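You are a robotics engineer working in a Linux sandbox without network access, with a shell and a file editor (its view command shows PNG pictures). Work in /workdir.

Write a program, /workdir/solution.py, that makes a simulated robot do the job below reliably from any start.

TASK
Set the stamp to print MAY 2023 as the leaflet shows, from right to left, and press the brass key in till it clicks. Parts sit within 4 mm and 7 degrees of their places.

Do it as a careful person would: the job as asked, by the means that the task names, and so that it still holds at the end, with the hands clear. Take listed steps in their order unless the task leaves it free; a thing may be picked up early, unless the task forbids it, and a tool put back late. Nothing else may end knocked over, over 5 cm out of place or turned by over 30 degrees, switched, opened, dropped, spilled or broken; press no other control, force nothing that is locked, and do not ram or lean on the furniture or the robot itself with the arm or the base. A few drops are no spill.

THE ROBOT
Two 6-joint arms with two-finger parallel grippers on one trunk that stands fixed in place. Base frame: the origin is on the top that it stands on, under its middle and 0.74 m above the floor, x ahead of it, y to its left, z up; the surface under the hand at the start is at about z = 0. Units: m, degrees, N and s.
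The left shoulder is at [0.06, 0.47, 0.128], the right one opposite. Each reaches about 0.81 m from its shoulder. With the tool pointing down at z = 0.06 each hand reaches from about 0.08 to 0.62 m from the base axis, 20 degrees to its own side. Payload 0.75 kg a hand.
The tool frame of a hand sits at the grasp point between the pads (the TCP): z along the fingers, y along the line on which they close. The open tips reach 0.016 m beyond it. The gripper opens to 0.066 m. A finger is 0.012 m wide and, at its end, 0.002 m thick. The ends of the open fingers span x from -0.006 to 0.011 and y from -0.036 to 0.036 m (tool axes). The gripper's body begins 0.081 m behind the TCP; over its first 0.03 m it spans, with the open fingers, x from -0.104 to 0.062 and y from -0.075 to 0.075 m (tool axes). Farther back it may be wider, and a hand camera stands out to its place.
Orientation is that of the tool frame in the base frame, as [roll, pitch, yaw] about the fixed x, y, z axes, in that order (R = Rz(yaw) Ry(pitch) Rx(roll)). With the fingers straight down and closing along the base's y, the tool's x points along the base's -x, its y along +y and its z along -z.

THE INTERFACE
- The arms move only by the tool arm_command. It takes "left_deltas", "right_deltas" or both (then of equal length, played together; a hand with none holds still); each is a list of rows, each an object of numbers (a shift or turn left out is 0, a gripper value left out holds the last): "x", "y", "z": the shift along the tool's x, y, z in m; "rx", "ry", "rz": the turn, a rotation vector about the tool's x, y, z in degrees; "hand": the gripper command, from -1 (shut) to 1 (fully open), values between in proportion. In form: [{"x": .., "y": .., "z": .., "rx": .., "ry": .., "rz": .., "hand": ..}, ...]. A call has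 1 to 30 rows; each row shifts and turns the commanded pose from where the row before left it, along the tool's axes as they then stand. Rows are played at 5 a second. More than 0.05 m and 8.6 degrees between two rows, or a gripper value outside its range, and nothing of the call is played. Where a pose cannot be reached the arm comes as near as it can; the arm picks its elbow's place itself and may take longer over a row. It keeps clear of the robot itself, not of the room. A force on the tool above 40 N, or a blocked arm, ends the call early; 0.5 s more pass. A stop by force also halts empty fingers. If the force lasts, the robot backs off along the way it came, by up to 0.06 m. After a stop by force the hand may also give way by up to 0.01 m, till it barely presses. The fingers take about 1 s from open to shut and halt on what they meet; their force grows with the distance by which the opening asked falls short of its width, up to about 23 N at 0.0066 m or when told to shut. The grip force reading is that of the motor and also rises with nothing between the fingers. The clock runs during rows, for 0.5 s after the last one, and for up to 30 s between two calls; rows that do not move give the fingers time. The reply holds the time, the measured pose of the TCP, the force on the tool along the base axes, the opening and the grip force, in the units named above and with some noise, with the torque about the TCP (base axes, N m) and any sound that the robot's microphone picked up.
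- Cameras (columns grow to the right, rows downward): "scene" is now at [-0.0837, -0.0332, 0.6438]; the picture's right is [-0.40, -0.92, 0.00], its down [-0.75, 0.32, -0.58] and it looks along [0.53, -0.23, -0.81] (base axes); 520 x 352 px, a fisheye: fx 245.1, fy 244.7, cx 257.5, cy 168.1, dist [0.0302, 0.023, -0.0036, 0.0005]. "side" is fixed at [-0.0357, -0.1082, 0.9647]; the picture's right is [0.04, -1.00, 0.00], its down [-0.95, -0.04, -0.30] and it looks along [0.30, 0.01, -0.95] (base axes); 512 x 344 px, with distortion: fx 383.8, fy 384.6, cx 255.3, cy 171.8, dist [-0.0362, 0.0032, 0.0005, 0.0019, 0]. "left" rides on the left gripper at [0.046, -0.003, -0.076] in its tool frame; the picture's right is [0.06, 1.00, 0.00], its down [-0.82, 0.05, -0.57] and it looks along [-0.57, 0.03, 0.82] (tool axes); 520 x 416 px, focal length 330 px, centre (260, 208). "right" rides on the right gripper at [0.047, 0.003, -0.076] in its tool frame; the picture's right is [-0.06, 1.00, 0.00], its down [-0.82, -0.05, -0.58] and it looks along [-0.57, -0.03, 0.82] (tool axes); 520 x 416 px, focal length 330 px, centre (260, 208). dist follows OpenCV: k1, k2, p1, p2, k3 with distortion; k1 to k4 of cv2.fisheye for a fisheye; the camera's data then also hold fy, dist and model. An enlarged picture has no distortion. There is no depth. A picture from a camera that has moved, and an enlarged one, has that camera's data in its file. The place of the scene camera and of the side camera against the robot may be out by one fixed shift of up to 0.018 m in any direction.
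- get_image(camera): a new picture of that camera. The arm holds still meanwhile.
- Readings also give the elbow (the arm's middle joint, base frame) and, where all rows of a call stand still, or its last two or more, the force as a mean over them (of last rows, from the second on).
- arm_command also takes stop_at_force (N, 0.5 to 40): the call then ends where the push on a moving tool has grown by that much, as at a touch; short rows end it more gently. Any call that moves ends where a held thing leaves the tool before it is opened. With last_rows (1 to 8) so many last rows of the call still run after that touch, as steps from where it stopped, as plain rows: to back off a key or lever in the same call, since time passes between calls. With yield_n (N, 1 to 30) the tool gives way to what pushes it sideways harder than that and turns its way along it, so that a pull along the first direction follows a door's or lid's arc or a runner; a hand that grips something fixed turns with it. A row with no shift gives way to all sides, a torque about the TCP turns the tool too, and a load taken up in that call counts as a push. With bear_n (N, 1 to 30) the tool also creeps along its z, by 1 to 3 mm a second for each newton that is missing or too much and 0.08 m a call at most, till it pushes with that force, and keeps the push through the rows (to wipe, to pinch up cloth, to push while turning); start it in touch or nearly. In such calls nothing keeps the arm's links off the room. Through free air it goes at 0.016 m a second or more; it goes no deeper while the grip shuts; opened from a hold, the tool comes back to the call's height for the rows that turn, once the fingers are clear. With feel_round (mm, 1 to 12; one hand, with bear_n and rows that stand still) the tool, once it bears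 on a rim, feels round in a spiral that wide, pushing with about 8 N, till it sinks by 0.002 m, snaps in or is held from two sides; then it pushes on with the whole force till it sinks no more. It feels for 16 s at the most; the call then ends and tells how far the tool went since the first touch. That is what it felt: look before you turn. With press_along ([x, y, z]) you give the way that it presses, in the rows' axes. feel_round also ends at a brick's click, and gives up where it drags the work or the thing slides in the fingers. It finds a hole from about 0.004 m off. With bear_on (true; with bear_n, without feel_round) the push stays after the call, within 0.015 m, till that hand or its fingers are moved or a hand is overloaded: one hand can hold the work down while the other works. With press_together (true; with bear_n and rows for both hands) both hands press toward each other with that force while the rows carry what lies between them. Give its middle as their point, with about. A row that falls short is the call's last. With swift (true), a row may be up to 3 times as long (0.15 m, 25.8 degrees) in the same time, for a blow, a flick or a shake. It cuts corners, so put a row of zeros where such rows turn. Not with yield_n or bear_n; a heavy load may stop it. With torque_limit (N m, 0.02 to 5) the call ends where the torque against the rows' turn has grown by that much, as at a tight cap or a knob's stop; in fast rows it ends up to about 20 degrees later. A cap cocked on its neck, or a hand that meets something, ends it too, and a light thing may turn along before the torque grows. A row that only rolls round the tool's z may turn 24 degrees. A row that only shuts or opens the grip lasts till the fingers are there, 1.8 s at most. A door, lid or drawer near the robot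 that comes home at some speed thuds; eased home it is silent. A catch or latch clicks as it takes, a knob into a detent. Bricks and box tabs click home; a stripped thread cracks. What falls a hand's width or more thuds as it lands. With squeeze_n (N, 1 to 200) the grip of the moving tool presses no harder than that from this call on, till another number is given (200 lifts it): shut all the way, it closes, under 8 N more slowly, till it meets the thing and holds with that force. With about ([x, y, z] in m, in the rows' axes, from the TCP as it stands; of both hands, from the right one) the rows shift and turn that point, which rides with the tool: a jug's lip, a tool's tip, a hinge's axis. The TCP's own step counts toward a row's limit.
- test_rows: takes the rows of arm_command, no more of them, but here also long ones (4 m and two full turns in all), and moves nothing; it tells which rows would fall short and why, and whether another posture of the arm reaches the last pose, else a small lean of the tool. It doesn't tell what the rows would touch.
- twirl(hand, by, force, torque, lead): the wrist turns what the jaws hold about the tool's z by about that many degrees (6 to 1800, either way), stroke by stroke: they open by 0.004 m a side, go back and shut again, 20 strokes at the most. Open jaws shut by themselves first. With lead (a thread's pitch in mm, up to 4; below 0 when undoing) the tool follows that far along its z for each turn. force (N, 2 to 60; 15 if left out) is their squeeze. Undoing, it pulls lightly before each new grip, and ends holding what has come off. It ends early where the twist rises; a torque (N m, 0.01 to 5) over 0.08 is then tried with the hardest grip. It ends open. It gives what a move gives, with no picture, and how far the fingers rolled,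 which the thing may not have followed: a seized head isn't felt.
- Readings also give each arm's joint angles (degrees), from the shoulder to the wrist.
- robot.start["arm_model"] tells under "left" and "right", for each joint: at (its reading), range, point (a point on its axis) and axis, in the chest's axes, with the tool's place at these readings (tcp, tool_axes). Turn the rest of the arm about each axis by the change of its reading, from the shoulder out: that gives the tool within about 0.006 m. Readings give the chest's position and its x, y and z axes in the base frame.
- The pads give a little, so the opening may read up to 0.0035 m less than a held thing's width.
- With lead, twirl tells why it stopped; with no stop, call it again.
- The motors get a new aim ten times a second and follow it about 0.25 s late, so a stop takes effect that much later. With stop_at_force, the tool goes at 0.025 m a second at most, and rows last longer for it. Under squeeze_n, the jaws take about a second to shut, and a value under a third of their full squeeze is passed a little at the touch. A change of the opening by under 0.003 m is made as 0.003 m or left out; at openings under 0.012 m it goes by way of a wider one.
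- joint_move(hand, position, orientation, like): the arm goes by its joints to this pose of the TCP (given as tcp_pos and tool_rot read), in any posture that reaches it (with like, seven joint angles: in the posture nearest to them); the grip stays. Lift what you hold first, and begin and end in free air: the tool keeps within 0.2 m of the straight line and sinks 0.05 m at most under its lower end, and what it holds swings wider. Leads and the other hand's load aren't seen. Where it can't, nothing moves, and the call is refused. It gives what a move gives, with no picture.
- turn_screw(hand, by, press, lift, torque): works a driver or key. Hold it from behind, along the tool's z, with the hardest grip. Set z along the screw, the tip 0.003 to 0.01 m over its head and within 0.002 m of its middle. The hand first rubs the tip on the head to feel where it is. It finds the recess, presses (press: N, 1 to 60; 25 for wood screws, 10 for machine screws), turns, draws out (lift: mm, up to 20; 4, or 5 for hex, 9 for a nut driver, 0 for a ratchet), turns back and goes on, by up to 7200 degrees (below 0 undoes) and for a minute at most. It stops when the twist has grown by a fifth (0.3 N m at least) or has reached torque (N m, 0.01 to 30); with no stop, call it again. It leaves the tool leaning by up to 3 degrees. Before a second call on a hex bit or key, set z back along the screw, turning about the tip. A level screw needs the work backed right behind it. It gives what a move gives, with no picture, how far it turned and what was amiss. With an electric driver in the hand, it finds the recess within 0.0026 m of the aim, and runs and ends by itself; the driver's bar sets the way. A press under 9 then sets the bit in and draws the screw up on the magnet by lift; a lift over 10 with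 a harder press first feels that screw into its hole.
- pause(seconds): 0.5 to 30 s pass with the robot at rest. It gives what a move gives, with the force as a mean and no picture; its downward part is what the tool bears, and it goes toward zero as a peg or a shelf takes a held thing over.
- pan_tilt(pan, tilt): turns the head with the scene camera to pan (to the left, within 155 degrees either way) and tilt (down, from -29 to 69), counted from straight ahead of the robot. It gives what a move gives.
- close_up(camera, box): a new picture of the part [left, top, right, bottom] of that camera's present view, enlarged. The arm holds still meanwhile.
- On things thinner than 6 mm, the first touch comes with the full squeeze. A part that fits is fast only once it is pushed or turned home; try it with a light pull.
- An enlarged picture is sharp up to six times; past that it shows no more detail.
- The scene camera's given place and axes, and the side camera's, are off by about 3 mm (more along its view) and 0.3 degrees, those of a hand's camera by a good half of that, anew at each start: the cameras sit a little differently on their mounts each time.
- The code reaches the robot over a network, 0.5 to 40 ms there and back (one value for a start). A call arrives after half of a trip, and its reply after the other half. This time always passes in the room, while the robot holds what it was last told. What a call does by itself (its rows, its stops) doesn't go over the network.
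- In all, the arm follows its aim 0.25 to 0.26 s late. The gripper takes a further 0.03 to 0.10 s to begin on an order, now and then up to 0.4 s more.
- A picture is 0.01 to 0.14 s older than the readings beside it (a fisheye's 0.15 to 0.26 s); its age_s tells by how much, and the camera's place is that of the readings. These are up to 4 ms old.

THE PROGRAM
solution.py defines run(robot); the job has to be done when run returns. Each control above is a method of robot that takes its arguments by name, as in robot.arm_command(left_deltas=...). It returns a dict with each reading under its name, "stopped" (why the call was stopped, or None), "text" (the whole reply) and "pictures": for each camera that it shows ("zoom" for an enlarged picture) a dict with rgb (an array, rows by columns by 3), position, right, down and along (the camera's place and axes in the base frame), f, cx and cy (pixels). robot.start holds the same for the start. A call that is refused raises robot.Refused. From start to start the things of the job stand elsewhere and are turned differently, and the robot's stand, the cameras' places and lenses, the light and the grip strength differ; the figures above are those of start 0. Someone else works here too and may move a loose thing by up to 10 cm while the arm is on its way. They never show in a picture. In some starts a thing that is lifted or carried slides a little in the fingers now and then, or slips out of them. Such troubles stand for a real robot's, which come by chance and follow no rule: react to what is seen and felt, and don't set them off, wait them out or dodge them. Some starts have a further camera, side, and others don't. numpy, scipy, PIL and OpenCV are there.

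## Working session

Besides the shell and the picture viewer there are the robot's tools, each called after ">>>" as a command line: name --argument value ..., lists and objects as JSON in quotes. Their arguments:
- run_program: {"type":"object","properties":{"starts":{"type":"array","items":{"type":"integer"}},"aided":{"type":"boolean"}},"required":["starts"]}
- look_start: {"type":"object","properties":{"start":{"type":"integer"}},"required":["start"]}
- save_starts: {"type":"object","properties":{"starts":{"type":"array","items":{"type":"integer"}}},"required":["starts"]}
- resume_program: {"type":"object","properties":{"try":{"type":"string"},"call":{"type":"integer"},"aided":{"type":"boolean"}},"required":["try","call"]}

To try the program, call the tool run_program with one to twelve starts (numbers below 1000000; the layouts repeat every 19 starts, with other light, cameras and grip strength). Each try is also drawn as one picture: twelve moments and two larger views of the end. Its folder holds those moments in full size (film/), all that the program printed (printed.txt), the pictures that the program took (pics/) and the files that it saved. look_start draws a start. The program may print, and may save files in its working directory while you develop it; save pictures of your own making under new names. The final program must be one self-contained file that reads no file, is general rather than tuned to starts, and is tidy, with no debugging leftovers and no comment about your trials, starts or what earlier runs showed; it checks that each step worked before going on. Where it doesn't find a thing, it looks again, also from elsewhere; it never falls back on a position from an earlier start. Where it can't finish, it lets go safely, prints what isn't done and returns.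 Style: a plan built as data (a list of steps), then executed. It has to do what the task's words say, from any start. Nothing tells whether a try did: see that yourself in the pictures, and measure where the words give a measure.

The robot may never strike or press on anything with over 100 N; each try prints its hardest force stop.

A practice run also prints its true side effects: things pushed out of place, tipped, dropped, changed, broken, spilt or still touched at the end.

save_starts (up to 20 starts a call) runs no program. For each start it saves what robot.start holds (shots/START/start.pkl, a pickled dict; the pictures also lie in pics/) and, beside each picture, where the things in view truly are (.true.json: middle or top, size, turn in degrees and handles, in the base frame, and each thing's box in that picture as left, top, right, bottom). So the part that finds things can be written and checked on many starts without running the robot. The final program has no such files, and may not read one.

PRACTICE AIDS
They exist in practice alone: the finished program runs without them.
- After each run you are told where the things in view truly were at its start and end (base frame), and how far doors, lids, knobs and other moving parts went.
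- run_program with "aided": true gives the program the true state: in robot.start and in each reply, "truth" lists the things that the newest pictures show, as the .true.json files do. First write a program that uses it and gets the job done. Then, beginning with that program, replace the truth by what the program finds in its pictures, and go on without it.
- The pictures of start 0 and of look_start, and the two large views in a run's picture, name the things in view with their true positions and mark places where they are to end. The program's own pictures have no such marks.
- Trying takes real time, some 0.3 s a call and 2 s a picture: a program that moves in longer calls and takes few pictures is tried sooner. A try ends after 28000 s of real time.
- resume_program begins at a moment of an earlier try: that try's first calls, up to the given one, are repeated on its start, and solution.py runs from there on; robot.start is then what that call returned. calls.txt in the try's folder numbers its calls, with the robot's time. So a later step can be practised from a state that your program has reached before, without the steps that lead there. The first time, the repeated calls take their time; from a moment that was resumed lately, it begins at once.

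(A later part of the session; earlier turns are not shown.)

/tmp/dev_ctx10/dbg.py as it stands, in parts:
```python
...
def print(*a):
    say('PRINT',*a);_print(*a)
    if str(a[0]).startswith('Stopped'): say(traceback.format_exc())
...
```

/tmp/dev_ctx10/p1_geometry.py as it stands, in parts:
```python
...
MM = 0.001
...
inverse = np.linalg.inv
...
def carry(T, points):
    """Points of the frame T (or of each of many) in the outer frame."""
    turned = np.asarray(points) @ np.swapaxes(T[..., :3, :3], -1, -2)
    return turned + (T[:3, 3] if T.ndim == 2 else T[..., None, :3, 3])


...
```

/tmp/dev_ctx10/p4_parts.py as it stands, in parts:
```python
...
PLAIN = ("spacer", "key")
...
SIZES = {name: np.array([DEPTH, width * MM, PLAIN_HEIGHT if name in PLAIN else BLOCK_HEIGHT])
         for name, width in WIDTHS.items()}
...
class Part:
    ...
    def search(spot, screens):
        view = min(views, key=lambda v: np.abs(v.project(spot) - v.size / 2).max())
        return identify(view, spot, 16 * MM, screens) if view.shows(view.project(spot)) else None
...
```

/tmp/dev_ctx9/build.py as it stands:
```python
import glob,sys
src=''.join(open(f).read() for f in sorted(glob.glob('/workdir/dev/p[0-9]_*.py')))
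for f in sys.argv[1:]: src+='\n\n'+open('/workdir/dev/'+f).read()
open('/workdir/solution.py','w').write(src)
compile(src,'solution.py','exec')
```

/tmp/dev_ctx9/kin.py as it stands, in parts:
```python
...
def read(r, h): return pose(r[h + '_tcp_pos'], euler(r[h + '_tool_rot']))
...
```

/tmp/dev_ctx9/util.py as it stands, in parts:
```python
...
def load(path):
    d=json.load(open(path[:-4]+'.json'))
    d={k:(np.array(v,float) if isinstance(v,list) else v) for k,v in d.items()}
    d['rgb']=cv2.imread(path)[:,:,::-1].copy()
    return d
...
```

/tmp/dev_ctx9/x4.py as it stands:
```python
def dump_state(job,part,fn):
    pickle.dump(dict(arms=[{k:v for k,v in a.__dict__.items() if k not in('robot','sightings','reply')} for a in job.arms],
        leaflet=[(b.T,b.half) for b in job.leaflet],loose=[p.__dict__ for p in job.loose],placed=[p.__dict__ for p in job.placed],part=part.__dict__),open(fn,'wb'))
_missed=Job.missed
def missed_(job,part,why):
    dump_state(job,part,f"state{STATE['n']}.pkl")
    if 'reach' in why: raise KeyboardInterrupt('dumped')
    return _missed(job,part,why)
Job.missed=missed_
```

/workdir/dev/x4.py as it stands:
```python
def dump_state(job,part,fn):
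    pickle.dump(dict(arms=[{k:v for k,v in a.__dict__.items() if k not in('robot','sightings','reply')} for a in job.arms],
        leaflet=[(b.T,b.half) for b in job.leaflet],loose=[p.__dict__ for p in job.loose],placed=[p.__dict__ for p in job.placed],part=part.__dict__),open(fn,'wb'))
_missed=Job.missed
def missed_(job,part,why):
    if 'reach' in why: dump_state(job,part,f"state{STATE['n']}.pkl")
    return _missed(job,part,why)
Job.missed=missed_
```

```bash
cd /workdir/runs; grep -h "MISREAD" 043*/dbg.txt | head -20; echo; grep -n "inspect\|PRINT\|CHECK\|STOPPED\|HEARD\|channel\|survey\|MISREAD" 043_start1023/dbg.txt | tail -42 | cut -c1-230
```

```text
[452s #366] MISREAD 2 as 0
[583s #471] MISREAD 3 as 2
[497s #391] MISREAD 2 as 0
[638s #507] MISREAD 3 as 2
[688s #540] MISREAD 0 as 2
[610s #494] MISREAD 2 as 0
[461s #365] MISREAD 3 as 2
[377s #285] MISREAD 2 as Y

15:[145s #106] inspect right A -> A 1.3 up [ 0. -0.  1.] [106.2  42.6  26.4] moved [-0.1 -0.5  0. ] {} ERR [ 0.2 -0.4  0. ] tilt 0 yaw 89.0
23:[188s #144] CHECK A 1.33 [  0.2 -37.1  46.4] ERR [ 0.2 -0.1 -0. ] tilt 0 yaw -90.0
24:[196s #149] inspect left Y -> Y 1.26 up [ 0. -0.  1.] [-69.7  36.5  26.4] moved [ 0.6  0.2 -0. ] {} ERR [ 0.3  0.5 -0. ] tilt 0 yaw -125.0
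31:[232s #184] CHECK Y 1.17 [  0.2 -19.   46.4] ERR [-0.8  1.  -0. ] tilt 0 yaw -90.0
32:[242s #190] inspect right spacer -> spacer 0.72 up [-0.  1.  0.] [162.4 -10.    4.5] moved [ 0.1 -0.1 -0. ] {} ERR [ 0.4 -0.  -0.5] tilt 90 yaw 143.0
37:[279s #220] inspect right spacer -> spacer 0.92 up [ 0.  1. -0.] [ -59.6 -198.8   18.5] moved [ 0.4  1.2 -0. ] {} ERR [-0.6  0.2 -0.5] tilt 90 yaw -43.0
42:[317s #251] inspect right spacer -> spacer 0.71 up [-0.  0.  1.] [ -58.6 -200.    24.5] moved [ 1.4  0.  -0. ] {} ERR [-0.6  0.  -0.5] tilt 0 yaw 135.0
49:[347s #282] CHECK spacer 0.65 [ 0.4 -7.1 44.5] ERR [-0.6 -0.1 -0.5] tilt 0 yaw 90.0
50:[357s #288] inspect right 2 -> 2 1.06 up [ 0. -0.  1.] [104.5 -59.4  26.4] moved [ 0.7 -0.4 -0. ] {} ERR [ 0.5 -0.4 -0. ] tilt 0 yaw 141.0
57:[394s #321] CHECK 2 1.13 [-0.   3.8 46.4] ERR [-0.  -0.2  0. ] tilt 0 yaw -90.0
58:[404s #327] inspect left 0 -> 0 1.01 up [-0. -0.  1.] [44.8 79.8 26.4] moved [0.1 0.6 0. ] {} ERR [-0.2  0.8  0. ] tilt 0 yaw -61.0
65:[440s #360] CHECK 0 1.04 [ 0.3 18.  46.4] ERR [-0.7  0.   0. ] tilt 0 yaw 90.0
66:[452s #366] MISREAD 2 as 0
67:[452s #366] inspect right 2 -> 0 0.83 up [-0.  1. -0.] [-115.1 -282.3    7. ] moved [0.7 0.2 0.2] {'3': -0.16, 'J': -0.21, '2': -0.03} ERR [-116.1 -300.3  -39.4] tilt 0 yaw 90.0
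72:[494s #398] inspect left 0 -> 2 1.13 up [ 0. -1.  0.] [91.3  1.7 20.7] moved [ 1.3  1.7 -0.3] {} ERR [ 0.3 -0.3 -0.3] tilt 90 yaw -107.0
78:[536s #431] inspect left 2 -> 2 1.08 up [-0. -0.  1.] [120.7 147.4  26.4] moved [ 0.7 -2.6  0. ] {} ERR [-0.3  0.4  0. ] tilt 0 yaw 91.0
85:[574s #465] CHECK 2 1.04 [ 0.2 33.2 46.4] ERR [-0.8  1.2  0. ] tilt 0 yaw -90.0
86:[583s #471] MISREAD 3 as 2
87:[583s #471] inspect right 3 -> 2 0.85 up [ 0.  1. -0.] [ 170.  -190.7    6.7] moved [-0.8 -0.6  0.5] {'3': -0.03, 'J': -0.08, '0': -0.19} ERR [ 170.  -194.7  -39.7] tilt 0 yaw -90.0
92:[632s #503] inspect left 2 -> 3 0.93 up [0. 1. 0.] [ 90.9 -99.2  20.2] moved [ 0.9  0.8 -0.5] {'J': -0.25} ERR [-0.1 -1.2  0.2] tilt 90 yaw 73.0
98:[677s #535] inspect left 3 -> 3 1.01 up [-0. -0.  1.] [120.8 147.7  26.4] moved [ 0.8 -2.3  0. ] {'J': -0.29} ERR [-0.2  1.7  0. ] tilt 0 yaw -89.0
105:[712s #569] CHECK 3 1.07 [ 0.4 47.5 46.4] ERR [-0.6  1.5  0. ] tilt 0 yaw -90.0
106:[715s #574] CHECK 3 0.97 [ 0.4 47.2 46.4] ERR [-0.6  1.2  0. ] tilt 0 yaw -90.0
107:[715s #574] PRINT The 3 does not stand in its place; setting it again
108:[716s #578] channel 3 (np.float64(1.19), array([ 0.4, 47.6, 48. ]), array([-0., -0.,  1.]), 'ERR [-0.6  1.6  1.6] tilt 0 yaw -90.0')
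116:[760s #617] CHECK 3 1.02 [ 0.4 46.5 46.4] ERR [-0.6  0.5  0. ] tilt 0 yaw -90.0
117:[770s #623] inspect right key -> key 0.88 up [ 0. -1. -0.] [  94.6 -238.3   21. ] moved [ 0.4  0.2 -0. ] {} ERR [ 0.6 -1.3 -0. ] tilt 90 yaw -20.0
122:[814s #655] inspect left key -> key 0.6 up [ 0. -0. -1.] [ 91.6 100.1  24.5] moved [ 1.6  0.1 -0. ] {} ERR [ 0.6  0.1 -0.5] tilt 180 yaw -75.0
124:[827s #666] STOPPED stopped in row 6 (left hand): the held thing left the tool; the commanded pose is now the measured one
126:[830s #668] PRINT the left arm was stopped: stopped in row 6 (left hand): the held thing left the tool; the commanded pose is now the measured one; looking again
127:[834s #678] survey 4(30,235|0.91) U(-30,235|1.23) N(30,-180|1.21) J(90,-181|0.90) key~(76,152|0.78)
128:[854s #683] inspect right key -> key 0.86 up [ 0. -1. -0.] [ 75.9 152.7  21. ] moved [0.  0.3 0. ] {} ERR [-0.1 -0.3  0. ] tilt 90 yaw 38.0
133:[898s #714] inspect left key -> key 0.53 up [ 0. -0.  1.] [ 90.3 101.1  24.5] moved [ 0.3  1.1 -0. ] {} ERR [ 0.3  0.1 -0.5] tilt 180 yaw 120.0
141:[935s #751] CHECK key 0.54 [ 0.4 60.5 44.5] ERR [-0.6  0.5 -0.5] tilt 180 yaw 90.0
156:[976s #785] PRINT The key does not click; turning it over
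162:[1017s #819] CHECK 3 0.93 [ 0.4 46.4 46.4] ERR [-0.6  1.4  0. ] tilt 0 yaw -90.0
163:[1022s #823] inspect left key -> key 0.75 up [-0. -0. -1.] [89.7 99.4 24.5] moved [-0.3 -0.6 -0. ] {} ERR [ 0.7  0.4 -0.5] tilt 180 yaw 165.0
168:[1059s #852] inspect left key -> key 0.66 up [ 1.  0. -0.] [100.7 208.1  24. ] moved [ 0.7 -1.9 -0. ] {} ERR [ 0.7  0.1 -0. ] tilt 90 yaw -30.0
173:[1095s #882] inspect left key -> key 0.56 up [ 0. -0.  1.] [ -1.  169.3  24.5] moved [-1.  -0.7 -0. ] {} ERR [-0.   0.3 -0.5] tilt 0 yaw -30.0
180:[1129s #909] HEARD arm_command snap
181:[1136s #913] PRINT The stamp is set to MAY 2023 and locked.
182:[1136s #913] PRINT sim 1136 calls 913 real 1713 cpu 151 MB 392
```

```bash
cd /workdir/dev; python3 build.py dbg.py x4.py; python3 -c "print([(s,s%19) for s in range(140,170)])"
```

```text
[(140, 7), (141, 8), (142, 9), (143, 10), (144, 11), (145, 12), (146, 13), (147, 14), (148, 15), (149, 16), (150, 17), (151, 18), (152, 0), (153, 1), (154, 2), (155, 3), (156, 4), (157, 5), (158, 6), (159, 7), (160, 8), (161, 9), (162, 10), (163, 11), (164, 12), (165, 13), (166, 14), (167, 15), (168, 16), (169, 17)]
```

>>> run_program --starts '[140,141,142,143,144,145]' --aided true

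```text
start 140: the program ran to its end; ended at 736 s after 592 calls; force stops 0; side effects: none; picture: runs/044_start140/film.png
truly, at the start (base frame, m): letter m block middle [0.411, 0.152, 0.027], turned 123.0 degrees; letter a block middle [0.385, -0.103, 0.027], turned -82.0 degrees; letter y block middle [0.338, -0.16, 0.027], turned -10.0 degrees; blank spacer middle [0.297, 0.11, 0.025], turned -134.0 degrees; figure two block middle [0.18, -0.069, 0.007], turned -95.0 degrees; figure zero block middle [0.466, -0.115, 0.01], turned -61.0 degrees; figure two block middle [0.365, 0.159, 0.027], turned 159.0 degrees; figure three block middle [0.437, 0.107, 0.027], turned -28.0 degrees; locking key middle [0.185, -0.155, 0.007], turned 89.0 degrees; letter j block middle [0.39, -0.205, 0.027], turned -89.0 degrees; letter n block middle [0.33, -0.205, 0.027], turned -91.0 degrees; letter u block middle [0.27, 0.21, 0.027], turned -88.0 degrees; figure four block middle [0.33, 0.21, 0.027], turned -92.0 degrees; type holder middle [0.3, -0.025, 0.03], turned -90.0 degrees; typesetting slate middle [0.33, -0.025, 0.011], turned -90.0 degrees; stamp leaflet middle [0.597, 0.012, 0.133], turned -93.0 degrees
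truly, at the end (base frame, m): letter m block middle [0.3, -0.082, 0.047], turned -90.0 degrees; letter a block middle [0.3, -0.062, 0.047], turned -90.0 degrees; letter y block middle [0.3, -0.045, 0.047], turned -90.0 degrees; blank spacer middle [0.3, -0.033, 0.045], turned 90.0 degrees; figure two block middle [0.3, 0.007, 0.047], turned -90.0 degrees; figure zero block middle [0.301, -0.007, 0.047], turned 90.0 degrees; figure two block middle [0.3, -0.021, 0.047], turned -90.0 degrees; figure three block middle [0.301, 0.02, 0.047], turned -90.0 degrees; locking key middle [0.3, 0.034, 0.045], turned 90.0 degrees; letter u block middle [0.27, 0.21, 0.027], turned -88.0 degrees; figure four block middle [0.33, 0.21, 0.027], turned -92.0 degrees; letter n block middle [0.33, -0.205, 0.027], turned -91.0 degrees; red ink pad lid middle [0.175, 0.647, 0.008], turned -73.0 degrees; letter j block middle [0.39, -0.205, 0.027], turned -89.0 degrees; ink pad block middle [0.26, 0.722, 0.013], turned -90.0 degrees; blue ink pad lid middle [0.175, 0.722, 0.008], turned -88.0 degrees
the A is not where it was; looking again
The stamp is set to MAY 2023 and locked.
sim 736 calls 592 real 943 cpu 106 MB 386

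start 141: the program ran to its end; ended at 1126 s after 884 calls; force stops 0; side effects: none; picture: runs/044_start141/film.png
truly, at the start (base frame, m): letter m block middle [0.325, 0.046, 0.027], turned -130.0 degrees; letter a block middle [0.245, -0.14, 0.027], turned -105.0 degrees; letter y block middle [0.334, -0.063, 0.027], turned -113.0 degrees; blank spacer middle [0.326, 0.108, 0.025], turned 133.0 degrees; figure two block middle [0.132, 0.134, 0.027], turned -126.0 degrees; figure zero block middle [0.292, -0.322, 0.013], turned 144.0 degrees; figure two block middle [0.145, 0.178, 0.027], turned -80.0 degrees; figure three block middle [0.125, -0.003, 0.027], turned -44.0 degrees; locking key middle [0.328, -0.205, 0.021], turned -85.0 degrees; stamp leaflet middle [0.509, -0.037, 0.133], turned -88.0 degrees; letter j block middle [0.29, -0.205, 0.027], turned -89.0 degrees; letter n block middle [0.23, -0.205, 0.027], turned -91.0 degrees; type holder middle [0.2, -0.025, 0.03], turned -90.0 degrees; typesetting slate middle [0.23, -0.025, 0.011], turned -90.0 degrees; figure four block middle [0.23, 0.21, 0.027], turned -92.0 degrees; letter u block middle [0.17, 0.21, 0.027], turned -87.0 degrees
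truly, at the end (base frame, m): letter m block middle [0.199, -0.081, 0.047], turned -90.0 degrees; letter a block middle [0.199, -0.061, 0.047], turned -90.0 degrees; letter y block middle [0.199, -0.044, 0.047], turned -90.0 degrees; blank spacer middle [0.199, -0.032, 0.045], turned 90.0 degrees; figure two block middle [0.2, 0.008, 0.047], turned -90.0 degrees; figure zero block middle [0.199, -0.006, 0.047], turned -90.0 degrees; figure two block middle [0.199, -0.02, 0.047], turned -90.0 degrees; figure three block middle [0.199, 0.021, 0.047], turned -90.0 degrees; locking key middle [0.2, 0.035, 0.045], turned 90.0 degrees; figure four block middle [0.23, 0.21, 0.027], turned -92.0 degrees; letter j block middle [0.29, -0.205, 0.027], turned -89.0 degrees; letter n block middle [0.23, -0.205, 0.027], turned -91.0 degrees; letter u block middle [0.17, 0.21, 0.027], turned -87.0 degrees; cloth middle [0.336, 0.725, 0.019], its own corners [[0.415, 0.715, 0.001], [0.371, 0.634, 0.003], [0.228, 0.659, 0.022], [0.36, 0.782, 0.003]], 23% lying open; red ink pad lid middle [0.075, 0.647, 0.008], turned -73.0 degrees; ink pad block middle [0.16, 0.722, 0.013], turned -90.0 degrees
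The key does not click; turning it over
the left arm was stopped: stopped in row 15 (left hand): the held thing left the tool; the commanded pose is now the measured one; looking again
The key does not click; turning it over
The stamp is set to MAY 2023 and locked.
sim 1126 calls 884 real 1421 cpu 145 MB 393

start 142: the program ran to its end; ended at 690 s after 559 calls; force stops 0; side effects: none; picture: runs/044_start142/film.png
truly, at the start (base frame, m): letter m block middle [0.146, 0.235, 0.011], turned -22.0 degrees; letter a block middle [0.381, 0.159, 0.027], turned -179.0 degrees; letter y block middle [0.144, -0.111, 0.013], turned -123.0 degrees; blank spacer middle [0.363, -0.036, 0.025], turned 127.0 degrees; figure two block middle [0.273, -0.245, 0.027], turned -167.0 degrees; figure zero block middle [0.348, -0.122, 0.027], turned 144.0 degrees; figure two block middle [0.383, 0.042, 0.027], turned 114.0 degrees; figure three block middle [0.204, 0.01, 0.027], turned -76.0 degrees; locking key middle [0.183, -0.089, 0.021], turned 157.0 degrees; letter n block middle [0.28, -0.205, 0.027], turned -91.0 degrees; letter j block middle [0.34, -0.205, 0.027], turned -89.0 degrees; type holder middle [0.25, -0.025, 0.03], turned -90.0 degrees; typesetting slate middle [0.28, -0.025, 0.011], turned -90.0 degrees; figure four block middle [0.28, 0.21, 0.027], turned -92.0 degrees; letter u block middle [0.22, 0.21, 0.027], turned -87.0 degrees; stamp leaflet middle [0.538, -0.047, 0.133], turned -98.0 degrees
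truly, at the end (base frame, m): letter m block middle [0.25, -0.082, 0.047], turned -90.0 degrees; letter a block middle [0.25, -0.062, 0.047], turned -90.0 degrees; letter y block middle [0.25, -0.045, 0.047], turned -90.0 degrees; blank spacer middle [0.25, -0.033, 0.045], turned -90.0 degrees; figure two block middle [0.25, -0.021, 0.047], turned -90.0 degrees; figure zero block middle [0.25, -0.007, 0.047], turned -90.0 degrees; figure two block middle [0.25, 0.007, 0.047], turned -90.0 degrees; figure three block middle [0.25, 0.02, 0.047], turned -90.0 degrees; locking key middle [0.25, 0.034, 0.045], turned -90.0 degrees; figure four block middle [0.28, 0.21, 0.027], turned -92.0 degrees; letter n block middle [0.28, -0.205, 0.027], turned -91.0 degrees; letter u block middle [0.22, 0.21, 0.027], turned -87.0 degrees; letter j block middle [0.34, -0.205, 0.027], turned -89.0 degrees; red ink pad lid middle [0.125, 0.647, 0.008], turned -73.0 degrees; ink pad block middle [0.21, 0.722, 0.013], turned -90.0 degrees; cloth middle [0.386, 0.725, 0.019], its own corners [[0.465, 0.715, 0.001], [0.421, 0.634, 0.003], [0.278, 0.659, 0.022], [0.41, 0.782, 0.003]], 23% lying open
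The stamp is set to MAY 2023 and locked.
sim 690 calls 559 real 835 cpu 80 MB 388

start 143: the program ran to its end; ended at 886 s after 720 calls; force stops 0; side effects: none; picture: runs/044_start143/film.png
truly, at the start (base frame, m): letter m block middle [0.19, -0.022, 0.027], turned 39.0 degrees; letter a block middle [0.34, -0.109, 0.027], turned -128.0 degrees; letter y block middle [0.339, -0.279, 0.027], turned -58.0 degrees; blank spacer middle [0.365, 0.028, 0.025], turned 97.0 degrees; figure two block middle [0.132, -0.226, 0.01], turned -99.0 degrees; figure zero block middle [0.293, 0.04, 0.027], turned 122.0 degrees; figure two block middle [0.194, -0.067, 0.027], turned 177.0 degrees; figure three block middle [0.156, -0.279, 0.013], turned 115.0 degrees; locking key middle [0.156, -0.183, 0.007], turned -110.0 degrees; cloth middle [0.386, 0.725, 0.019], its own corners [[0.465, 0.715, 0.001], [0.421, 0.634, 0.003], [0.278, 0.659, 0.022], [0.41, 0.782, 0.003]], 23% lying open; letter j block middle [0.34, -0.205, 0.027], turned -89.0 degrees; letter n block middle [0.28, -0.205, 0.027], turned -91.0 degrees; figure four block middle [0.28, 0.21, 0.027], turned -92.0 degrees; letter u block middle [0.22, 0.21, 0.027], turned -87.0 degrees; ink pad block middle [0.21, 0.722, 0.013], turned -90.0 degrees; red ink pad lid middle [0.125, 0.647, 0.008], turned -73.0 degrees
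truly, at the end (base frame, m): letter m block middle [0.25, -0.082, 0.047], turned -90.0 degrees; letter a block middle [0.25, -0.062, 0.047], turned -90.0 degrees; letter y block middle [0.25, -0.045, 0.047], turned -90.0 degrees; blank spacer middle [0.25, -0.033, 0.045], turned 90.0 degrees; figure two block middle [0.25, 0.007, 0.047], turned -90.0 degrees; figure zero block middle [0.25, -0.007, 0.047], turned -90.0 degrees; figure two block middle [0.25, -0.021, 0.047], turned -90.0 degrees; figure three block middle [0.25, 0.02, 0.047], turned -90.0 degrees; locking key middle [0.25, 0.034, 0.045], turned -90.0 degrees; figure four block middle [0.28, 0.21, 0.027], turned -92.0 degrees; letter n block middle [0.28, -0.205, 0.027], turned -91.0 degrees; letter u block middle [0.22, 0.21, 0.027], turned -87.0 degrees; letter j block middle [0.34, -0.205, 0.027], turned -89.0 degrees; red ink pad lid middle [0.125, 0.647, 0.008], turned -73.0 degrees; ink pad block middle [0.21, 0.722, 0.013], turned -90.0 degrees; cloth middle [0.386, 0.725, 0.019], its own corners [[0.465, 0.715, 0.001], [0.421, 0.634, 0.003], [0.278, 0.659, 0.022], [0.41, 0.782, 0.003]], 23% lying open
The key does not click; turning it over
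The stamp is set to MAY 2023 and locked.
sim 886 calls 720 real 1115 cpu 101 MB 385

start 144: the program ran to its end; ended at 769 s after 609 calls; force stops 0; side effects: none; picture: runs/044_start144/film.png
truly, at the start (base frame, m): letter m block middle [0.194, 0.037, 0.027], turned 107.0 degrees; letter a block middle [0.136, -0.21, 0.013], turned 151.0 degrees; letter y block middle [0.154, -0.044, 0.013], turned 65.0 degrees; blank spacer middle [0.401, 0.13, 0.011], turned 83.0 degrees; figure two block middle [0.127, -0.104, 0.007], turned -78.0 degrees; figure zero block middle [0.354, -0.338, 0.027], turned -177.0 degrees; figure two block middle [0.386, -0.07, 0.027], turned 15.0 degrees; figure three block middle [0.358, -0.119, 0.027], turned 152.0 degrees; locking key middle [0.157, -0.315, 0.007], turned -177.0 degrees; letter j block middle [0.34, -0.255, 0.027], turned -89.0 degrees; letter n block middle [0.28, -0.255, 0.027], turned -91.0 degrees; cloth middle [0.386, 0.675, 0.019], its own corners [[0.466, 0.665, 0.001], [0.422, 0.584, 0.003], [0.278, 0.609, 0.022], [0.411, 0.732, 0.003]], 23% lying open; ink pad block middle [0.21, 0.672, 0.013], turned -90.0 degrees; red ink pad lid middle [0.125, 0.597, 0.008], turned -73.0 degrees; stamp leaflet middle [0.557, -0.103, 0.133], turned -91.0 degrees; figure four block middle [0.28, 0.16, 0.027], turned -92.0 degrees
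truly, at the end (base frame, m): letter m block middle [0.25, -0.132, 0.047], turned -90.0 degrees; letter a block middle [0.251, -0.112, 0.047], turned -90.0 degrees; letter y block middle [0.25, -0.095, 0.047], turned -90.0 degrees; blank spacer middle [0.251, -0.083, 0.045], turned 90.0 degrees; figure two block middle [0.25, -0.043, 0.047], turned -90.0 degrees; figure zero block middle [0.25, -0.057, 0.047], turned -90.0 degrees; figure two block middle [0.25, -0.071, 0.047], turned -90.0 degrees; figure three block middle [0.25, -0.03, 0.047], turned -90.0 degrees; locking key middle [0.25, -0.016, 0.045], turned 90.0 degrees; letter n block middle [0.28, -0.255, 0.027], turned -91.0 degrees; letter j block middle [0.34, -0.255, 0.027], turned -89.0 degrees; red ink pad lid middle [0.125, 0.597, 0.008], turned -73.0 degrees; ink pad block middle [0.21, 0.672, 0.013], turned -90.0 degrees; cloth middle [0.386, 0.675, 0.019], its own corners [[0.466, 0.665, 0.001], [0.422, 0.584, 0.003], [0.278, 0.609, 0.022], [0.411, 0.732, 0.003]], 23% lying open; figure four block middle [0.28, 0.16, 0.027], turned -92.0 degrees; letter u block middle [0.22, 0.16, 0.027], turned -88.0 degrees
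the Y is not where it was; looking again
The stamp is set to MAY 2023 and locked.
sim 768 calls 609 real 987 cpu 105 MB 389

start 145: the program ran to its end; ended at 782 s after 645 calls; force stops 0; side effects: none; picture: runs/044_start145/film.png
truly, at the start (base frame, m): letter m block middle [0.363, -0.073, 0.027], turned 50.0 degrees; letter a block middle [0.396, -0.024, 0.027], turned -48.0 degrees; letter y block middle [0.373, -0.156, 0.027], turned 102.0 degrees; blank spacer middle [0.321, -0.15, 0.025], turned -25.0 degrees; figure two block middle [0.377, -0.326, 0.013], turned 64.0 degrees; figure zero block middle [0.236, -0.321, 0.013], turned 42.0 degrees; figure two block middle [0.225, 0.199, 0.027], turned 141.0 degrees; figure three block middle [0.32, -0.322, 0.013], turned -67.0 degrees; locking key middle [0.18, -0.195, 0.007], turned -7.0 degrees; type holder middle [0.3, -0.025, 0.03], turned -90.0 degrees; typesetting slate middle [0.33, -0.025, 0.011], turned -90.0 degrees; letter n block middle [0.33, -0.205, 0.027], turned -91.0 degrees; letter u block middle [0.27, 0.21, 0.027], turned -87.0 degrees; figure four block middle [0.33, 0.21, 0.027], turned -92.0 degrees; letter j block middle [0.39, -0.205, 0.027], turned -89.0 degrees; stamp leaflet middle [0.589, -0.041, 0.133], turned -97.0 degrees
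truly, at the end (base frame, m): letter m block middle [0.301, -0.081, 0.047], turned -90.0 degrees; letter a block middle [0.3, -0.062, 0.047], turned -90.0 degrees; letter y block middle [0.3, -0.045, 0.047], turned -90.0 degrees; blank spacer middle [0.3, -0.032, 0.045], turned -90.0 degrees; figure two block middle [0.3, 0.007, 0.047], turned -90.0 degrees; figure zero block middle [0.3, -0.007, 0.047], turned -90.0 degrees; figure two block middle [0.3, -0.021, 0.047], turned -90.0 degrees; figure three block middle [0.3, 0.02, 0.047], turned -90.0 degrees; locking key middle [0.3, 0.034, 0.045], turned -90.0 degrees; letter u block middle [0.27, 0.21, 0.027], turned -87.0 degrees; figure four block middle [0.33, 0.21, 0.027], turned -92.0 degrees; red ink pad lid middle [0.175, 0.647, 0.008], turned -73.0 degrees; letter n block middle [0.33, -0.205, 0.027], turned -91.0 degrees; letter j block middle [0.39, -0.205, 0.027], turned -89.0 degrees; ink pad block middle [0.26, 0.722, 0.013], turned -90.0 degrees; blue ink pad lid middle [0.175, 0.722, 0.008], turned -88.0 degrees
The key does not click; turning it over
The stamp is set to MAY 2023 and locked.
sim 782 calls 645 real 982 cpu 86 MB 390
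```

```bash
cd /workdir/runs; for d in 03[3-9]_* 04[0-9]_*; do [ -f $d/dbg.txt ] && echo "$d $(grep 'CHECK spacer' $d/dbg.txt | tail -1 | sed 's/.*tilt/tilt/')"; done | awk '{print $3}' | sort | uniq -c; grep -h "PRINT" 03[8-9]_*/dbg.txt 04[0-9]_*/dbg.txt | sed 's/.*PRINT //' | grep -v "^sim" | sed 's/row [0-9]*/row N/; s/the [A-Za-z0-9]* is not/the X is not/' | cut -c1-110 | sort | uniq -c | sort -rn; grep -n "inspect\|PRINT\|CHECK\|STOPPED\|HEARD\|channel\|survey" 044_start141/dbg.txt | tail -22 | cut -c1-200
```

```text
      2 
      1 #419]
     33 0
     27 The stamp is set to MAY 2023 and locked.
     21 The key does not click; turning it over
     10 the X is not where it was; looking again
      4 the left arm was stopped: stopped in row N (left hand): the held thing left the tool; the commanded pose is no
      2 The 3 does not stand in its place; setting it again
      1 the right arm was stopped: stopped in row N (right hand): the held thing left the tool; the commanded pose is 
85:[541s #453] CHECK key 0.54 [-0.2 60.4 44.5] ERR [ 0.8  0.4 -0.5] tilt 180 yaw -90.0
103:[587s #491] PRINT The key does not click; turning it over
109:[630s #525] CHECK 3 0.88 [-0.3 46.5 46.4] ERR [0.7 0.5 0. ] tilt 0 yaw -90.0
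110:[635s #529] inspect left key -> key 0.77 up [-0. -0. -1.] [89.7 99.6 24.5] moved [-0.3 -0.4 -0. ] {} ERR [ 0.7 -0.4 -0.5] tilt 180 yaw 165.0
115:[681s #563] inspect right key -> key 0.51 up [ 1.  0. -0.] [117.7 148.8  24. ] moved [-2.3 -1.2  0. ] {} ERR [-0.3 -0.2  0. ] tilt 90 yaw -15.0
120:[735s #599] inspect left key -> key 0.7 up [-0. -0.  1.] [ 88.4 103.2  24.5] moved [-1.6  3.2  0. ] {} ERR [ 0.4  0.2 -0.5] tilt 0 yaw -136.0
124:[760s #617] STOPPED stopped in row 15 (left hand): the held thing left the tool; the commanded pose is now the measured one
126:[762s #619] PRINT the left arm was stopped: stopped in row 15 (left hand): the held thing left the tool; the commanded pose is now the measured one; looking again
127:[767s #625] channel key None
128:[772s #634] survey 4(30,236|0.98) U(-31,235|1.31) N(30,-181|1.23) J(89,-180|0.81) key~(68,193|0.88)
129:[797s #638] inspect left key -> key 0.85 up [-0. -1. -0.] [ 68.6 193.2  21. ] moved [ 1.  -0.2 -0. ] {} ERR [ 0.6  0.2 -0. ] tilt 90 yaw -26.0
134:[835s #668] CHECK 3 0.89 [-0.3 46.5 46.4] ERR [0.7 0.5 0. ] tilt 0 yaw -90.0
135:[841s #672] inspect left key -> key 0.69 up [-0.  0. -1.] [89.  98.4 24.5] moved [-1.  -1.6 -0. ] {} ERR [ 0.   0.4 -0.5] tilt 180 yaw 45.0
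142:[884s #706] CHECK key 0.57 [ 0.1 60.4 44.5] ERR [ 0.1  0.4 -0.5] tilt 180 yaw -90.0
161:[929s #744] PRINT The key does not click; turning it over
167:[975s #779] CHECK 3 0.9 [-0.3 46.6 46.4] ERR [0.7 1.6 0. ] tilt 0 yaw -90.0
168:[981s #783] inspect left key -> key 0.75 up [-0. -0. -1.] [89.6 99.9 24.5] moved [-0.4 -0.1 -0. ] {} ERR [ 0.6  0.9 -0.5] tilt 180 yaw 150.0
173:[1034s #820] inspect right key -> key 0.54 up [ 1.  0. -0.] [118.9 145.5  24. ] moved [-1.1 -4.5  0. ] {} ERR [-0.1 -0.5  0. ] tilt 90 yaw -14.0
178:[1082s #852] inspect left key -> key 0.72 up [-0. -0.  1.] [89.7 99.4 24.5] moved [-0.3 -0.6 -0. ] {} ERR [ 0.7  0.4 -0.5] tilt 0 yaw -135.0
185:[1119s #880] HEARD arm_command snap
186:[1126s #884] PRINT The stamp is set to MAY 2023 and locked.
187:[1126s #884] PRINT sim 1126 calls 884 real 1421 cpu 145 MB 393
```

>>> run_program --starts '[146,147,148,152,154,155]' --aided true

```text
start 146: the program ran to its end; ended at 778 s after 596 calls; force stops 0; side effects: none; picture: runs/045_start146/film.png
truly, at the start (base frame, m): letter m block middle [0.274, -0.121, 0.027], turned 6.0 degrees; letter a block middle [0.137, 0.235, 0.027], turned 169.0 degrees; letter y block middle [0.307, -0.241, 0.027], turned 102.0 degrees; blank spacer middle [0.09, -0.077, 0.005], turned -173.0 degrees; figure two block middle [0.089, -0.203, 0.013], turned 173.0 degrees; figure zero block middle [0.149, -0.321, 0.007], turned -59.0 degrees; figure two block middle [0.209, 0.083, 0.027], turned -169.0 degrees; figure three block middle [0.174, -0.124, 0.027], turned 116.0 degrees; locking key middle [0.13, -0.131, 0.021], turned 76.0 degrees; letter j block middle [0.29, -0.205, 0.027], turned -89.0 degrees; letter n block middle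 [0.23, -0.205, 0.027], turned -91.0 degrees; cloth middle [0.336, 0.725, 0.019], its own corners [[0.415, 0.715, 0.001], [0.371, 0.634, 0.003], [0.228, 0.659, 0.022], [0.36, 0.782, 0.003]], 23% lying open; figure four block middle [0.23, 0.21, 0.027], turned -92.0 degrees; letter u block middle [0.17, 0.21, 0.027], turned -87.0 degrees
truly, at the end (base frame, m): letter m block middle [0.2, -0.081, 0.047], turned -90.0 degrees; letter a block middle [0.2, -0.062, 0.047], turned -90.0 degrees; letter y block middle [0.2, -0.045, 0.047], turned -90.0 degrees; blank spacer middle [0.2, -0.032, 0.045], turned 90.0 degrees; figure two block middle [0.2, -0.021, 0.047], turned -90.0 degrees; figure zero block middle [0.2, -0.007, 0.047], turned -90.0 degrees; figure two block middle [0.2, 0.007, 0.047], turned -90.0 degrees; figure three block middle [0.2, 0.02, 0.047], turned -90.0 degrees; locking key middle [0.2, 0.035, 0.045], turned -90.0 degrees; figure four block middle [0.23, 0.21, 0.027], turned -92.0 degrees; letter j block middle [0.29, -0.205, 0.027], turned -89.0 degrees; letter n block middle [0.23, -0.205, 0.027], turned -91.0 degrees; letter u block middle [0.17, 0.21, 0.027], turned -87.0 degrees; cloth middle [0.336, 0.725, 0.019], its own corners [[0.415, 0.715, 0.001], [0.371, 0.634, 0.003], [0.228, 0.659, 0.022], [0.36, 0.782, 0.003]], 23% lying open; red ink pad lid middle [0.075, 0.647, 0.008], turned -73.0 degrees; ink pad block middle [0.16, 0.722, 0.013], turned -90.0 degrees
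The stamp is set to MAY 2023 and locked.
sim 778 calls 596 real 1170 cpu 115 MB 390

start 147: the program ran to its end; ended at 1248 s after 960 calls; force stops 0; side effects: none; picture: runs/045_start147/film.png
truly, at the start (base frame, m): letter m block middle [0.301, -0.086, 0.027], turned 62.0 degrees; letter a block middle [0.375, -0.2, 0.01], turned 113.0 degrees; letter y block middle [0.088, -0.039, 0.008], turned 119.0 degrees; blank spacer middle [0.272, 0.027, 0.025], turned 97.0 degrees; figure two block middle [0.278, -0.362, 0.007], turned 110.0 degrees; figure zero block middle [0.361, -0.153, 0.007], turned 146.0 degrees; figure two block middle [0.104, 0.107, 0.007], turned -84.0 degrees; figure three block middle [0.378, 0.082, 0.01], turned 96.0 degrees; locking key middle [0.193, -0.387, 0.007], turned -17.0 degrees; letter j block middle [0.29, -0.255, 0.027], turned -89.0 degrees; letter n block middle [0.23, -0.255, 0.027], turned -91.0 degrees; cloth middle [0.336, 0.675, 0.019], its own corners [[0.415, 0.665, 0.001], [0.371, 0.584, 0.003], [0.228, 0.609, 0.022], [0.36, 0.732, 0.003]], 23% lying open; stamp leaflet middle [0.498, -0.089, 0.133], turned -87.0 degrees; type holder middle [0.2, -0.075, 0.03], turned -90.0 degrees; typesetting slate middle [0.23, -0.075, 0.011], turned -90.0 degrees; ink pad block middle [0.16, 0.672, 0.013], turned -90.0 degrees
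truly, at the end (base frame, m): letter m block middle [0.2, -0.131, 0.047], turned -90.0 degrees; letter a block middle [0.199, -0.112, 0.047], turned -90.0 degrees; letter y block middle [0.2, -0.095, 0.047], turned -90.0 degrees; blank spacer middle [0.2, -0.082, 0.045], turned -90.0 degrees; figure two block middle [0.2, -0.071, 0.047], turned -90.0 degrees; figure zero block middle [0.2, -0.057, 0.047], turned 90.0 degrees; figure two block middle [0.2, -0.043, 0.047], turned -90.0 degrees; figure three block middle [0.199, -0.03, 0.047], turned -90.0 degrees; locking key middle [0.2, -0.015, 0.045], turned 90.0 degrees; letter j block middle [0.29, -0.255, 0.027], turned -89.0 degrees; letter n block middle [0.23, -0.255, 0.027], turned -91.0 degrees; cloth middle [0.336, 0.675, 0.019], its own corners [[0.415, 0.665, 0.001], [0.371, 0.584, 0.003], [0.228, 0.609, 0.022], [0.36, 0.732, 0.003]], 23% lying open; red ink pad lid middle [0.075, 0.597, 0.008], turned -73.0 degrees; ink pad block middle [0.16, 0.672, 0.013], turned -90.0 degrees; figure four block middle [0.23, 0.16, 0.027], turned -92.0 degrees; letter u block middle [0.17, 0.16, 0.027], turned -87.0 degrees
The key does not click; turning it over
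The stamp is set to MAY 2023 and locked.
sim 1248 calls 960 real 1764 cpu 161 MB 395

start 148: the program ran to its end; ended at 666 s after 505 calls; force stops 0; side effects: none; picture: runs/045_start148/film.png
truly, at the start (base frame, m): letter m block middle [0.2, 0.128, 0.013], turned -25.0 degrees; letter a block middle [0.249, 0.265, 0.009], turned -73.0 degrees; letter y block middle [0.234, 0.023, 0.027], turned 56.0 degrees; blank spacer middle [0.389, 0.184, 0.025], turned -135.0 degrees; figure two block middle [0.43, -0.117, 0.027], turned 19.0 degrees; figure zero block middle [0.387, -0.267, 0.027], turned 160.0 degrees; figure two block middle [0.277, -0.134, 0.027], turned 165.0 degrees; figure three block middle [0.241, 0.068, 0.027], turned -142.0 degrees; locking key middle [0.434, -0.066, 0.021], turned -4.0 degrees; letter n block middle [0.33, -0.205, 0.027], turned -91.0 degrees; letter j block middle [0.39, -0.205, 0.027], turned -89.0 degrees; type holder middle [0.3, -0.025, 0.03], turned -90.0 degrees; typesetting slate middle [0.33, -0.025, 0.011], turned -90.0 degrees; letter u block middle [0.27, 0.21, 0.027], turned -88.0 degrees; figure four block middle [0.33, 0.21, 0.027], turned -92.0 degrees; stamp leaflet middle [0.589, 0.0, 0.133], turned -86.0 degrees
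truly, at the end (base frame, m): letter m block middle [0.3, -0.082, 0.047], turned -90.0 degrees; letter a block middle [0.3, -0.062, 0.047], turned -90.0 degrees; letter y block middle [0.3, -0.045, 0.047], turned -90.0 degrees; blank spacer middle [0.3, -0.033, 0.045], turned 90.0 degrees; figure two block middle [0.3, 0.007, 0.047], turned -90.0 degrees; figure zero block middle [0.3, -0.007, 0.047], turned 90.0 degrees; figure two block middle [0.301, -0.021, 0.047], turned -90.0 degrees; figure three block middle [0.3, 0.02, 0.047], turned -90.0 degrees; locking key middle [0.3, 0.034, 0.045], turned 90.0 degrees; letter u block middle [0.27, 0.21, 0.027], turned -88.0 degrees; figure four block middle [0.33, 0.21, 0.027], turned -92.0 degrees; letter n block middle [0.33, -0.205, 0.027], turned -91.0 degrees; red ink pad lid middle [0.175, 0.647, 0.008], turned -73.0 degrees; letter j block middle [0.39, -0.205, 0.027], turned -89.0 degrees; ink pad block middle [0.26, 0.722, 0.013], turned -90.0 degrees; blue ink pad lid middle [0.175, 0.722, 0.008], turned -88.0 degrees
The stamp is set to MAY 2023 and locked.
sim 666 calls 505 real 1005 cpu 102 MB 388

start 152: the program ran to its end; ended at 926 s after 722 calls; force stops 0; side effects: none; picture: runs/045_start152/film.png
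truly, at the start (base frame, m): letter m block middle [0.233, 0.006, 0.027], turned -63.0 degrees; letter a block middle [0.369, 0.053, 0.027], turned 33.0 degrees; letter y block middle [0.253, -0.071, 0.027], turned 169.0 degrees; blank spacer middle [0.456, -0.035, 0.005], turned -33.0 degrees; figure two block middle [0.428, 0.118, 0.027], turned -134.0 degrees; figure zero block middle [0.279, -0.386, 0.013], turned -94.0 degrees; figure two block middle [0.186, 0.097, 0.013], turned 53.0 degrees; figure three block middle [0.391, -0.068, 0.027], turned 161.0 degrees; locking key middle [0.451, -0.21, 0.007], turned -179.0 degrees; figure four block middle [0.33, 0.16, 0.027], turned -92.0 degrees; letter u block middle [0.27, 0.16, 0.027], turned -88.0 degrees; type holder middle [0.3, -0.075, 0.03], turned -90.0 degrees; typesetting slate middle [0.33, -0.075, 0.011], turned -90.0 degrees; letter n block middle [0.33, -0.255, 0.027], turned -91.0 degrees; letter j block middle [0.39, -0.255, 0.027], turned -89.0 degrees; stamp leaflet middle [0.605, -0.064, 0.133], turned -89.0 degrees
truly, at the end (base frame, m): letter m block middle [0.299, -0.131, 0.047], turned -90.0 degrees; letter a block middle [0.299, -0.112, 0.047], turned -90.0 degrees; letter y block middle [0.299, -0.095, 0.047], turned -90.0 degrees; blank spacer middle [0.299, -0.083, 0.045], turned 90.0 degrees; figure two block middle [0.3, -0.043, 0.047], turned -90.0 degrees; figure zero block middle [0.299, -0.057, 0.047], turned 90.0 degrees; figure two block middle [0.299, -0.071, 0.047], turned -90.0 degrees; figure three block middle [0.3, -0.03, 0.047], turned -90.0 degrees; locking key middle [0.3, -0.016, 0.045], turned 90.0 degrees; letter n block middle [0.33, -0.255, 0.027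], turned -91.0 degrees; red ink pad lid middle [0.175, 0.597, 0.008], turned -73.0 degrees; letter j block middle [0.39, -0.255, 0.027], turned -89.0 degrees; ink pad block middle [0.26, 0.672, 0.013], turned -90.0 degrees; blue ink pad lid middle [0.175, 0.672, 0.008], turned -88.0 degrees; letter u block middle [0.27, 0.16, 0.027], turned -88.0 degrees; figure four block middle [0.33, 0.16, 0.027], turned -92.0 degrees
The key does not click; turning it over
The stamp is set to MAY 2023 and locked.
sim 926 calls 722 real 1341 cpu 133 MB 390

start 154: the program ran to its end; ended at 954 s after 748 calls; force stops 0; side effects: none; picture: runs/045_start154/film.png
truly, at the start (base frame, m): letter m block middle [0.365, -0.089, 0.027], turned -43.0 degrees; letter a block middle [0.19, 0.232, 0.009], turned -80.0 degrees; letter y block middle [0.398, -0.051, 0.027], turned -171.0 degrees; blank spacer middle [0.266, 0.262, 0.005], turned 177.0 degrees; figure two block middle [0.189, -0.126, 0.013], turned 41.0 degrees; figure zero block middle [0.433, 0.027, 0.027], turned 161.0 degrees; figure two block middle [0.254, -0.117, 0.027], turned -75.0 degrees; figure three block middle [0.222, -0.188, 0.027], turned 67.0 degrees; locking key middle [0.308, -0.126, 0.021], turned -61.0 degrees; type holder middle [0.3, -0.025, 0.03], turned -90.0 degrees; letter n block middle [0.33, -0.205, 0.027], turned -91.0 degrees; typesetting slate middle [0.33, -0.025, 0.011], turned -90.0 degrees; letter j block middle [0.39, -0.205, 0.027], turned -89.0 degrees; letter u block middle [0.27, 0.21, 0.027], turned -87.0 degrees; figure four block middle [0.33, 0.21, 0.027], turned -92.0 degrees; stamp leaflet middle [0.598, 0.012, 0.133], turned -91.0 degrees
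truly, at the end (base frame, m): letter m block middle [0.301, -0.082, 0.047], turned -90.0 degrees; letter a block middle [0.301, -0.062, 0.047], turned -90.0 degrees; letter y block middle [0.301, -0.045, 0.047], turned -90.0 degrees; blank spacer middle [0.301, -0.032, 0.045], turned 90.0 degrees; figure two block middle [0.301, 0.007, 0.047], turned -90.0 degrees; figure zero block middle [0.301, -0.007, 0.047], turned 90.0 degrees; figure two block middle [0.301, -0.021, 0.047], turned -90.0 degrees; figure three block middle [0.3, 0.02, 0.047], turned -90.0 degrees; locking key middle [0.3, 0.034, 0.045], turned 90.0 degrees; letter u block middle [0.27, 0.21, 0.027], turned -87.0 degrees; figure four block middle [0.33, 0.21, 0.027], turned -92.0 degrees; letter n block middle [0.33, -0.205, 0.027], turned -91.0 degrees; red ink pad lid middle [0.175, 0.647, 0.008], turned -73.0 degrees; letter j block middle [0.39, -0.205, 0.027], turned -89.0 degrees; ink pad block middle [0.26, 0.722, 0.013], turned -90.0 degrees; blue ink pad lid middle [0.175, 0.722, 0.008], turned -88.0 degrees
the 2 is not where it was; looking again
The key does not click; turning it over
The stamp is set to MAY 2023 and locked.
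sim 954 calls 748 real 1404 cpu 141 MB 390

start 155: the program ran to its end; ended at 887 s after 713 calls; force stops 0; side effects: none; picture: runs/045_start155/film.png
truly, at the start (base frame, m): letter m block middle [0.202, -0.08, 0.013], turned 156.0 degrees; letter a block middle [0.424, 0.168, 0.027], turned 141.0 degrees; letter y block middle [0.432, 0.001, 0.027], turned -129.0 degrees; blank spacer middle [0.408, -0.11, 0.025], turned -17.0 degrees; figure two block middle [0.319, -0.323, 0.013], turned -123.0 degrees; figure zero block middle [0.379, 0.01, 0.027], turned -17.0 degrees; figure two block middle [0.379, -0.047, 0.027], turned 81.0 degrees; figure three block middle [0.465, -0.193, 0.01], turned -70.0 degrees; locking key middle [0.222, -0.205, 0.021], turned 154.0 degrees; type holder middle [0.3, -0.025, 0.03], turned -90.0 degrees; typesetting slate middle [0.33, -0.025, 0.011], turned -90.0 degrees; figure four block middle [0.33, 0.21, 0.027], turned -92.0 degrees; letter u block middle [0.27, 0.21, 0.027], turned -87.0 degrees; letter n block middle [0.33, -0.205, 0.027], turned -91.0 degrees; stamp leaflet middle [0.597, -0.035, 0.133], turned -92.0 degrees; letter j block middle [0.39, -0.205, 0.027], turned -89.0 degrees
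truly, at the end (base frame, m): letter m block middle [0.299, -0.081, 0.047], turned -90.0 degrees; letter a block middle [0.3, -0.062, 0.047], turned -90.0 degrees; letter y block middle [0.299, -0.045, 0.047], turned -90.0 degrees; blank spacer middle [0.299, -0.032, 0.045], turned -90.0 degrees; figure two block middle [0.3, 0.007, 0.047], turned -90.0 degrees; figure zero block middle [0.3, -0.007, 0.047], turned -90.0 degrees; figure two block middle [0.299, -0.021, 0.047], turned -90.0 degrees; figure three block middle [0.299, 0.02, 0.047], turned -90.0 degrees; locking key middle [0.3, 0.035, 0.045], turned 90.0 degrees; letter u block middle [0.27, 0.21, 0.027], turned -87.0 degrees; figure four block middle [0.33, 0.21, 0.027], turned -92.0 degrees; letter n block middle [0.33, -0.205, 0.027], turned -91.0 degrees; red ink pad lid middle [0.175, 0.647, 0.008], turned -73.0 degrees; letter j block middle [0.39, -0.205, 0.027], turned -89.0 degrees; ink pad block middle [0.26, 0.722, 0.013], turned -90.0 degrees; blue ink pad lid middle [0.175, 0.722, 0.008], turned -88.0 degrees
The key does not click; turning it over
The stamp is set to MAY 2023 and locked.
sim 887 calls 713 real 1348 cpu 122 MB 390
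```

```bash
cd /workdir/dev; cat > d2.py <<'E'
from lib import *
import re,glob
rows=[]
for d in sorted(glob.glob('/workdir/runs/03[3-9]_*')+glob.glob('/workdir/runs/04*')):
    if not os.path.exists(d+'/log.pkl'): continue
    L=pickle.load(open(d+'/log.pkl','rb'));txt=open(d+'/dbg.txt').read()
    slips=[int(m) for m in re.findall(r'#(\d+)\] STOPPED.*left the tool',txt)]
    shuts=[int(m) for m in re.findall(r'#(\d+)\]   shut',txt)]
    for s,nx in zip(shuts,shuts[1:]+[10**6]):
        E=[e for e in L if s<e['n']<nx and 'fit' in e]
        if not E: continue
        e=E[0];name=e['held'][0];g=inverse(e['fit']);size=SIZES[name]
        backs,widths=np.meshgrid(np.arange(1,26,2)*MM,np.arange(-8,11,1.5)*MM)
        on=(widths>-5.15*MM-0.15*backs)&(widths<5.15*MM+0.235*backs);pad=np.stack([widths,0*backs,-backs],-1)[on]
        t=(np.abs(carry(g,pad))<size/2).all(-1);mid=carry(g,pad[t].mean(0)) if t.any() else np.zeros(3)
        rows.append((os.path.basename(d),s,name,3*t.sum(),np.linalg.norm(mid)/MM,e['opening']/MM,any(s<x<nx for x in slips)))
print(len(rows),'carries')
for r in rows:
    if r[-1]: print('SLIP',r)
for name in('key','spacer','other'):
    R=np.array([r[3:5] for r in rows if (r[2]==name or name=='other' and r[2] not in PLAIN)])
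    print(name,len(R),'area pct',np.percentile(R[:,0],[0,10,50,90]),'offset',np.percentile(R[:,1],[10,50,90,100]))
E
python3 d2.py; cd ../runs; for d in 03[3-9]_* 04*; do [ -f $d/dbg.txt ] && echo "$d $(grep -c 'left the tool;.*one$' $d/dbg.txt) $(grep 'held' $d/dbg.txt | python3 -c "
import sys,re
n=0
for l in sys.stdin:
    m=re.search(r'slid \[(.*?)\]',l)
    if m:
        v=[float(x) for x in m[1].split()]
        n+= (v[0]**2+v[2]**2)**.5>2 or abs(v[3])>4
print(n)")"; done | awk '$2>0||$3>0' | tr '\n' ';'
```

```text
701 carries
SLIP ('044_start141', 612, 'key', np.int64(42), np.float64(8.151514299147006), 19.0, True)
key 216 area pct [  6.   54.   93.  178.5] offset [ 3.86  5.85  8.07 10.21]
spacer 69 area pct [24.  27.  36.  61.2] offset [3.38 7.07 8.13 8.59]
other 416 area pct [ 39.   84.  111.  199.5] offset [ 3.45  7.4   8.67 10.92]
033_start73 0 3;033_start76 0 3;033_start78 0 1;035_start1002 0 2;038_start23 0 3;039_start101 0 3;039_start109 0 8;039_start112 1 3;039_start96 0 2;039_start99 0 3;040_start116 0 3;040_start119 0 2;040_start121 0 3;040_start122 2 0;043_start1023 1 2;043_start130 0 1;043_start132 0 4;043_start134 0 1;043_start137 0 2;044_start140 0 1;044_start141 1 2;044_start143 0 1;044_start144 0 2;045_start147 0 2;045_start152 0 1;045_start154 0 2;
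```

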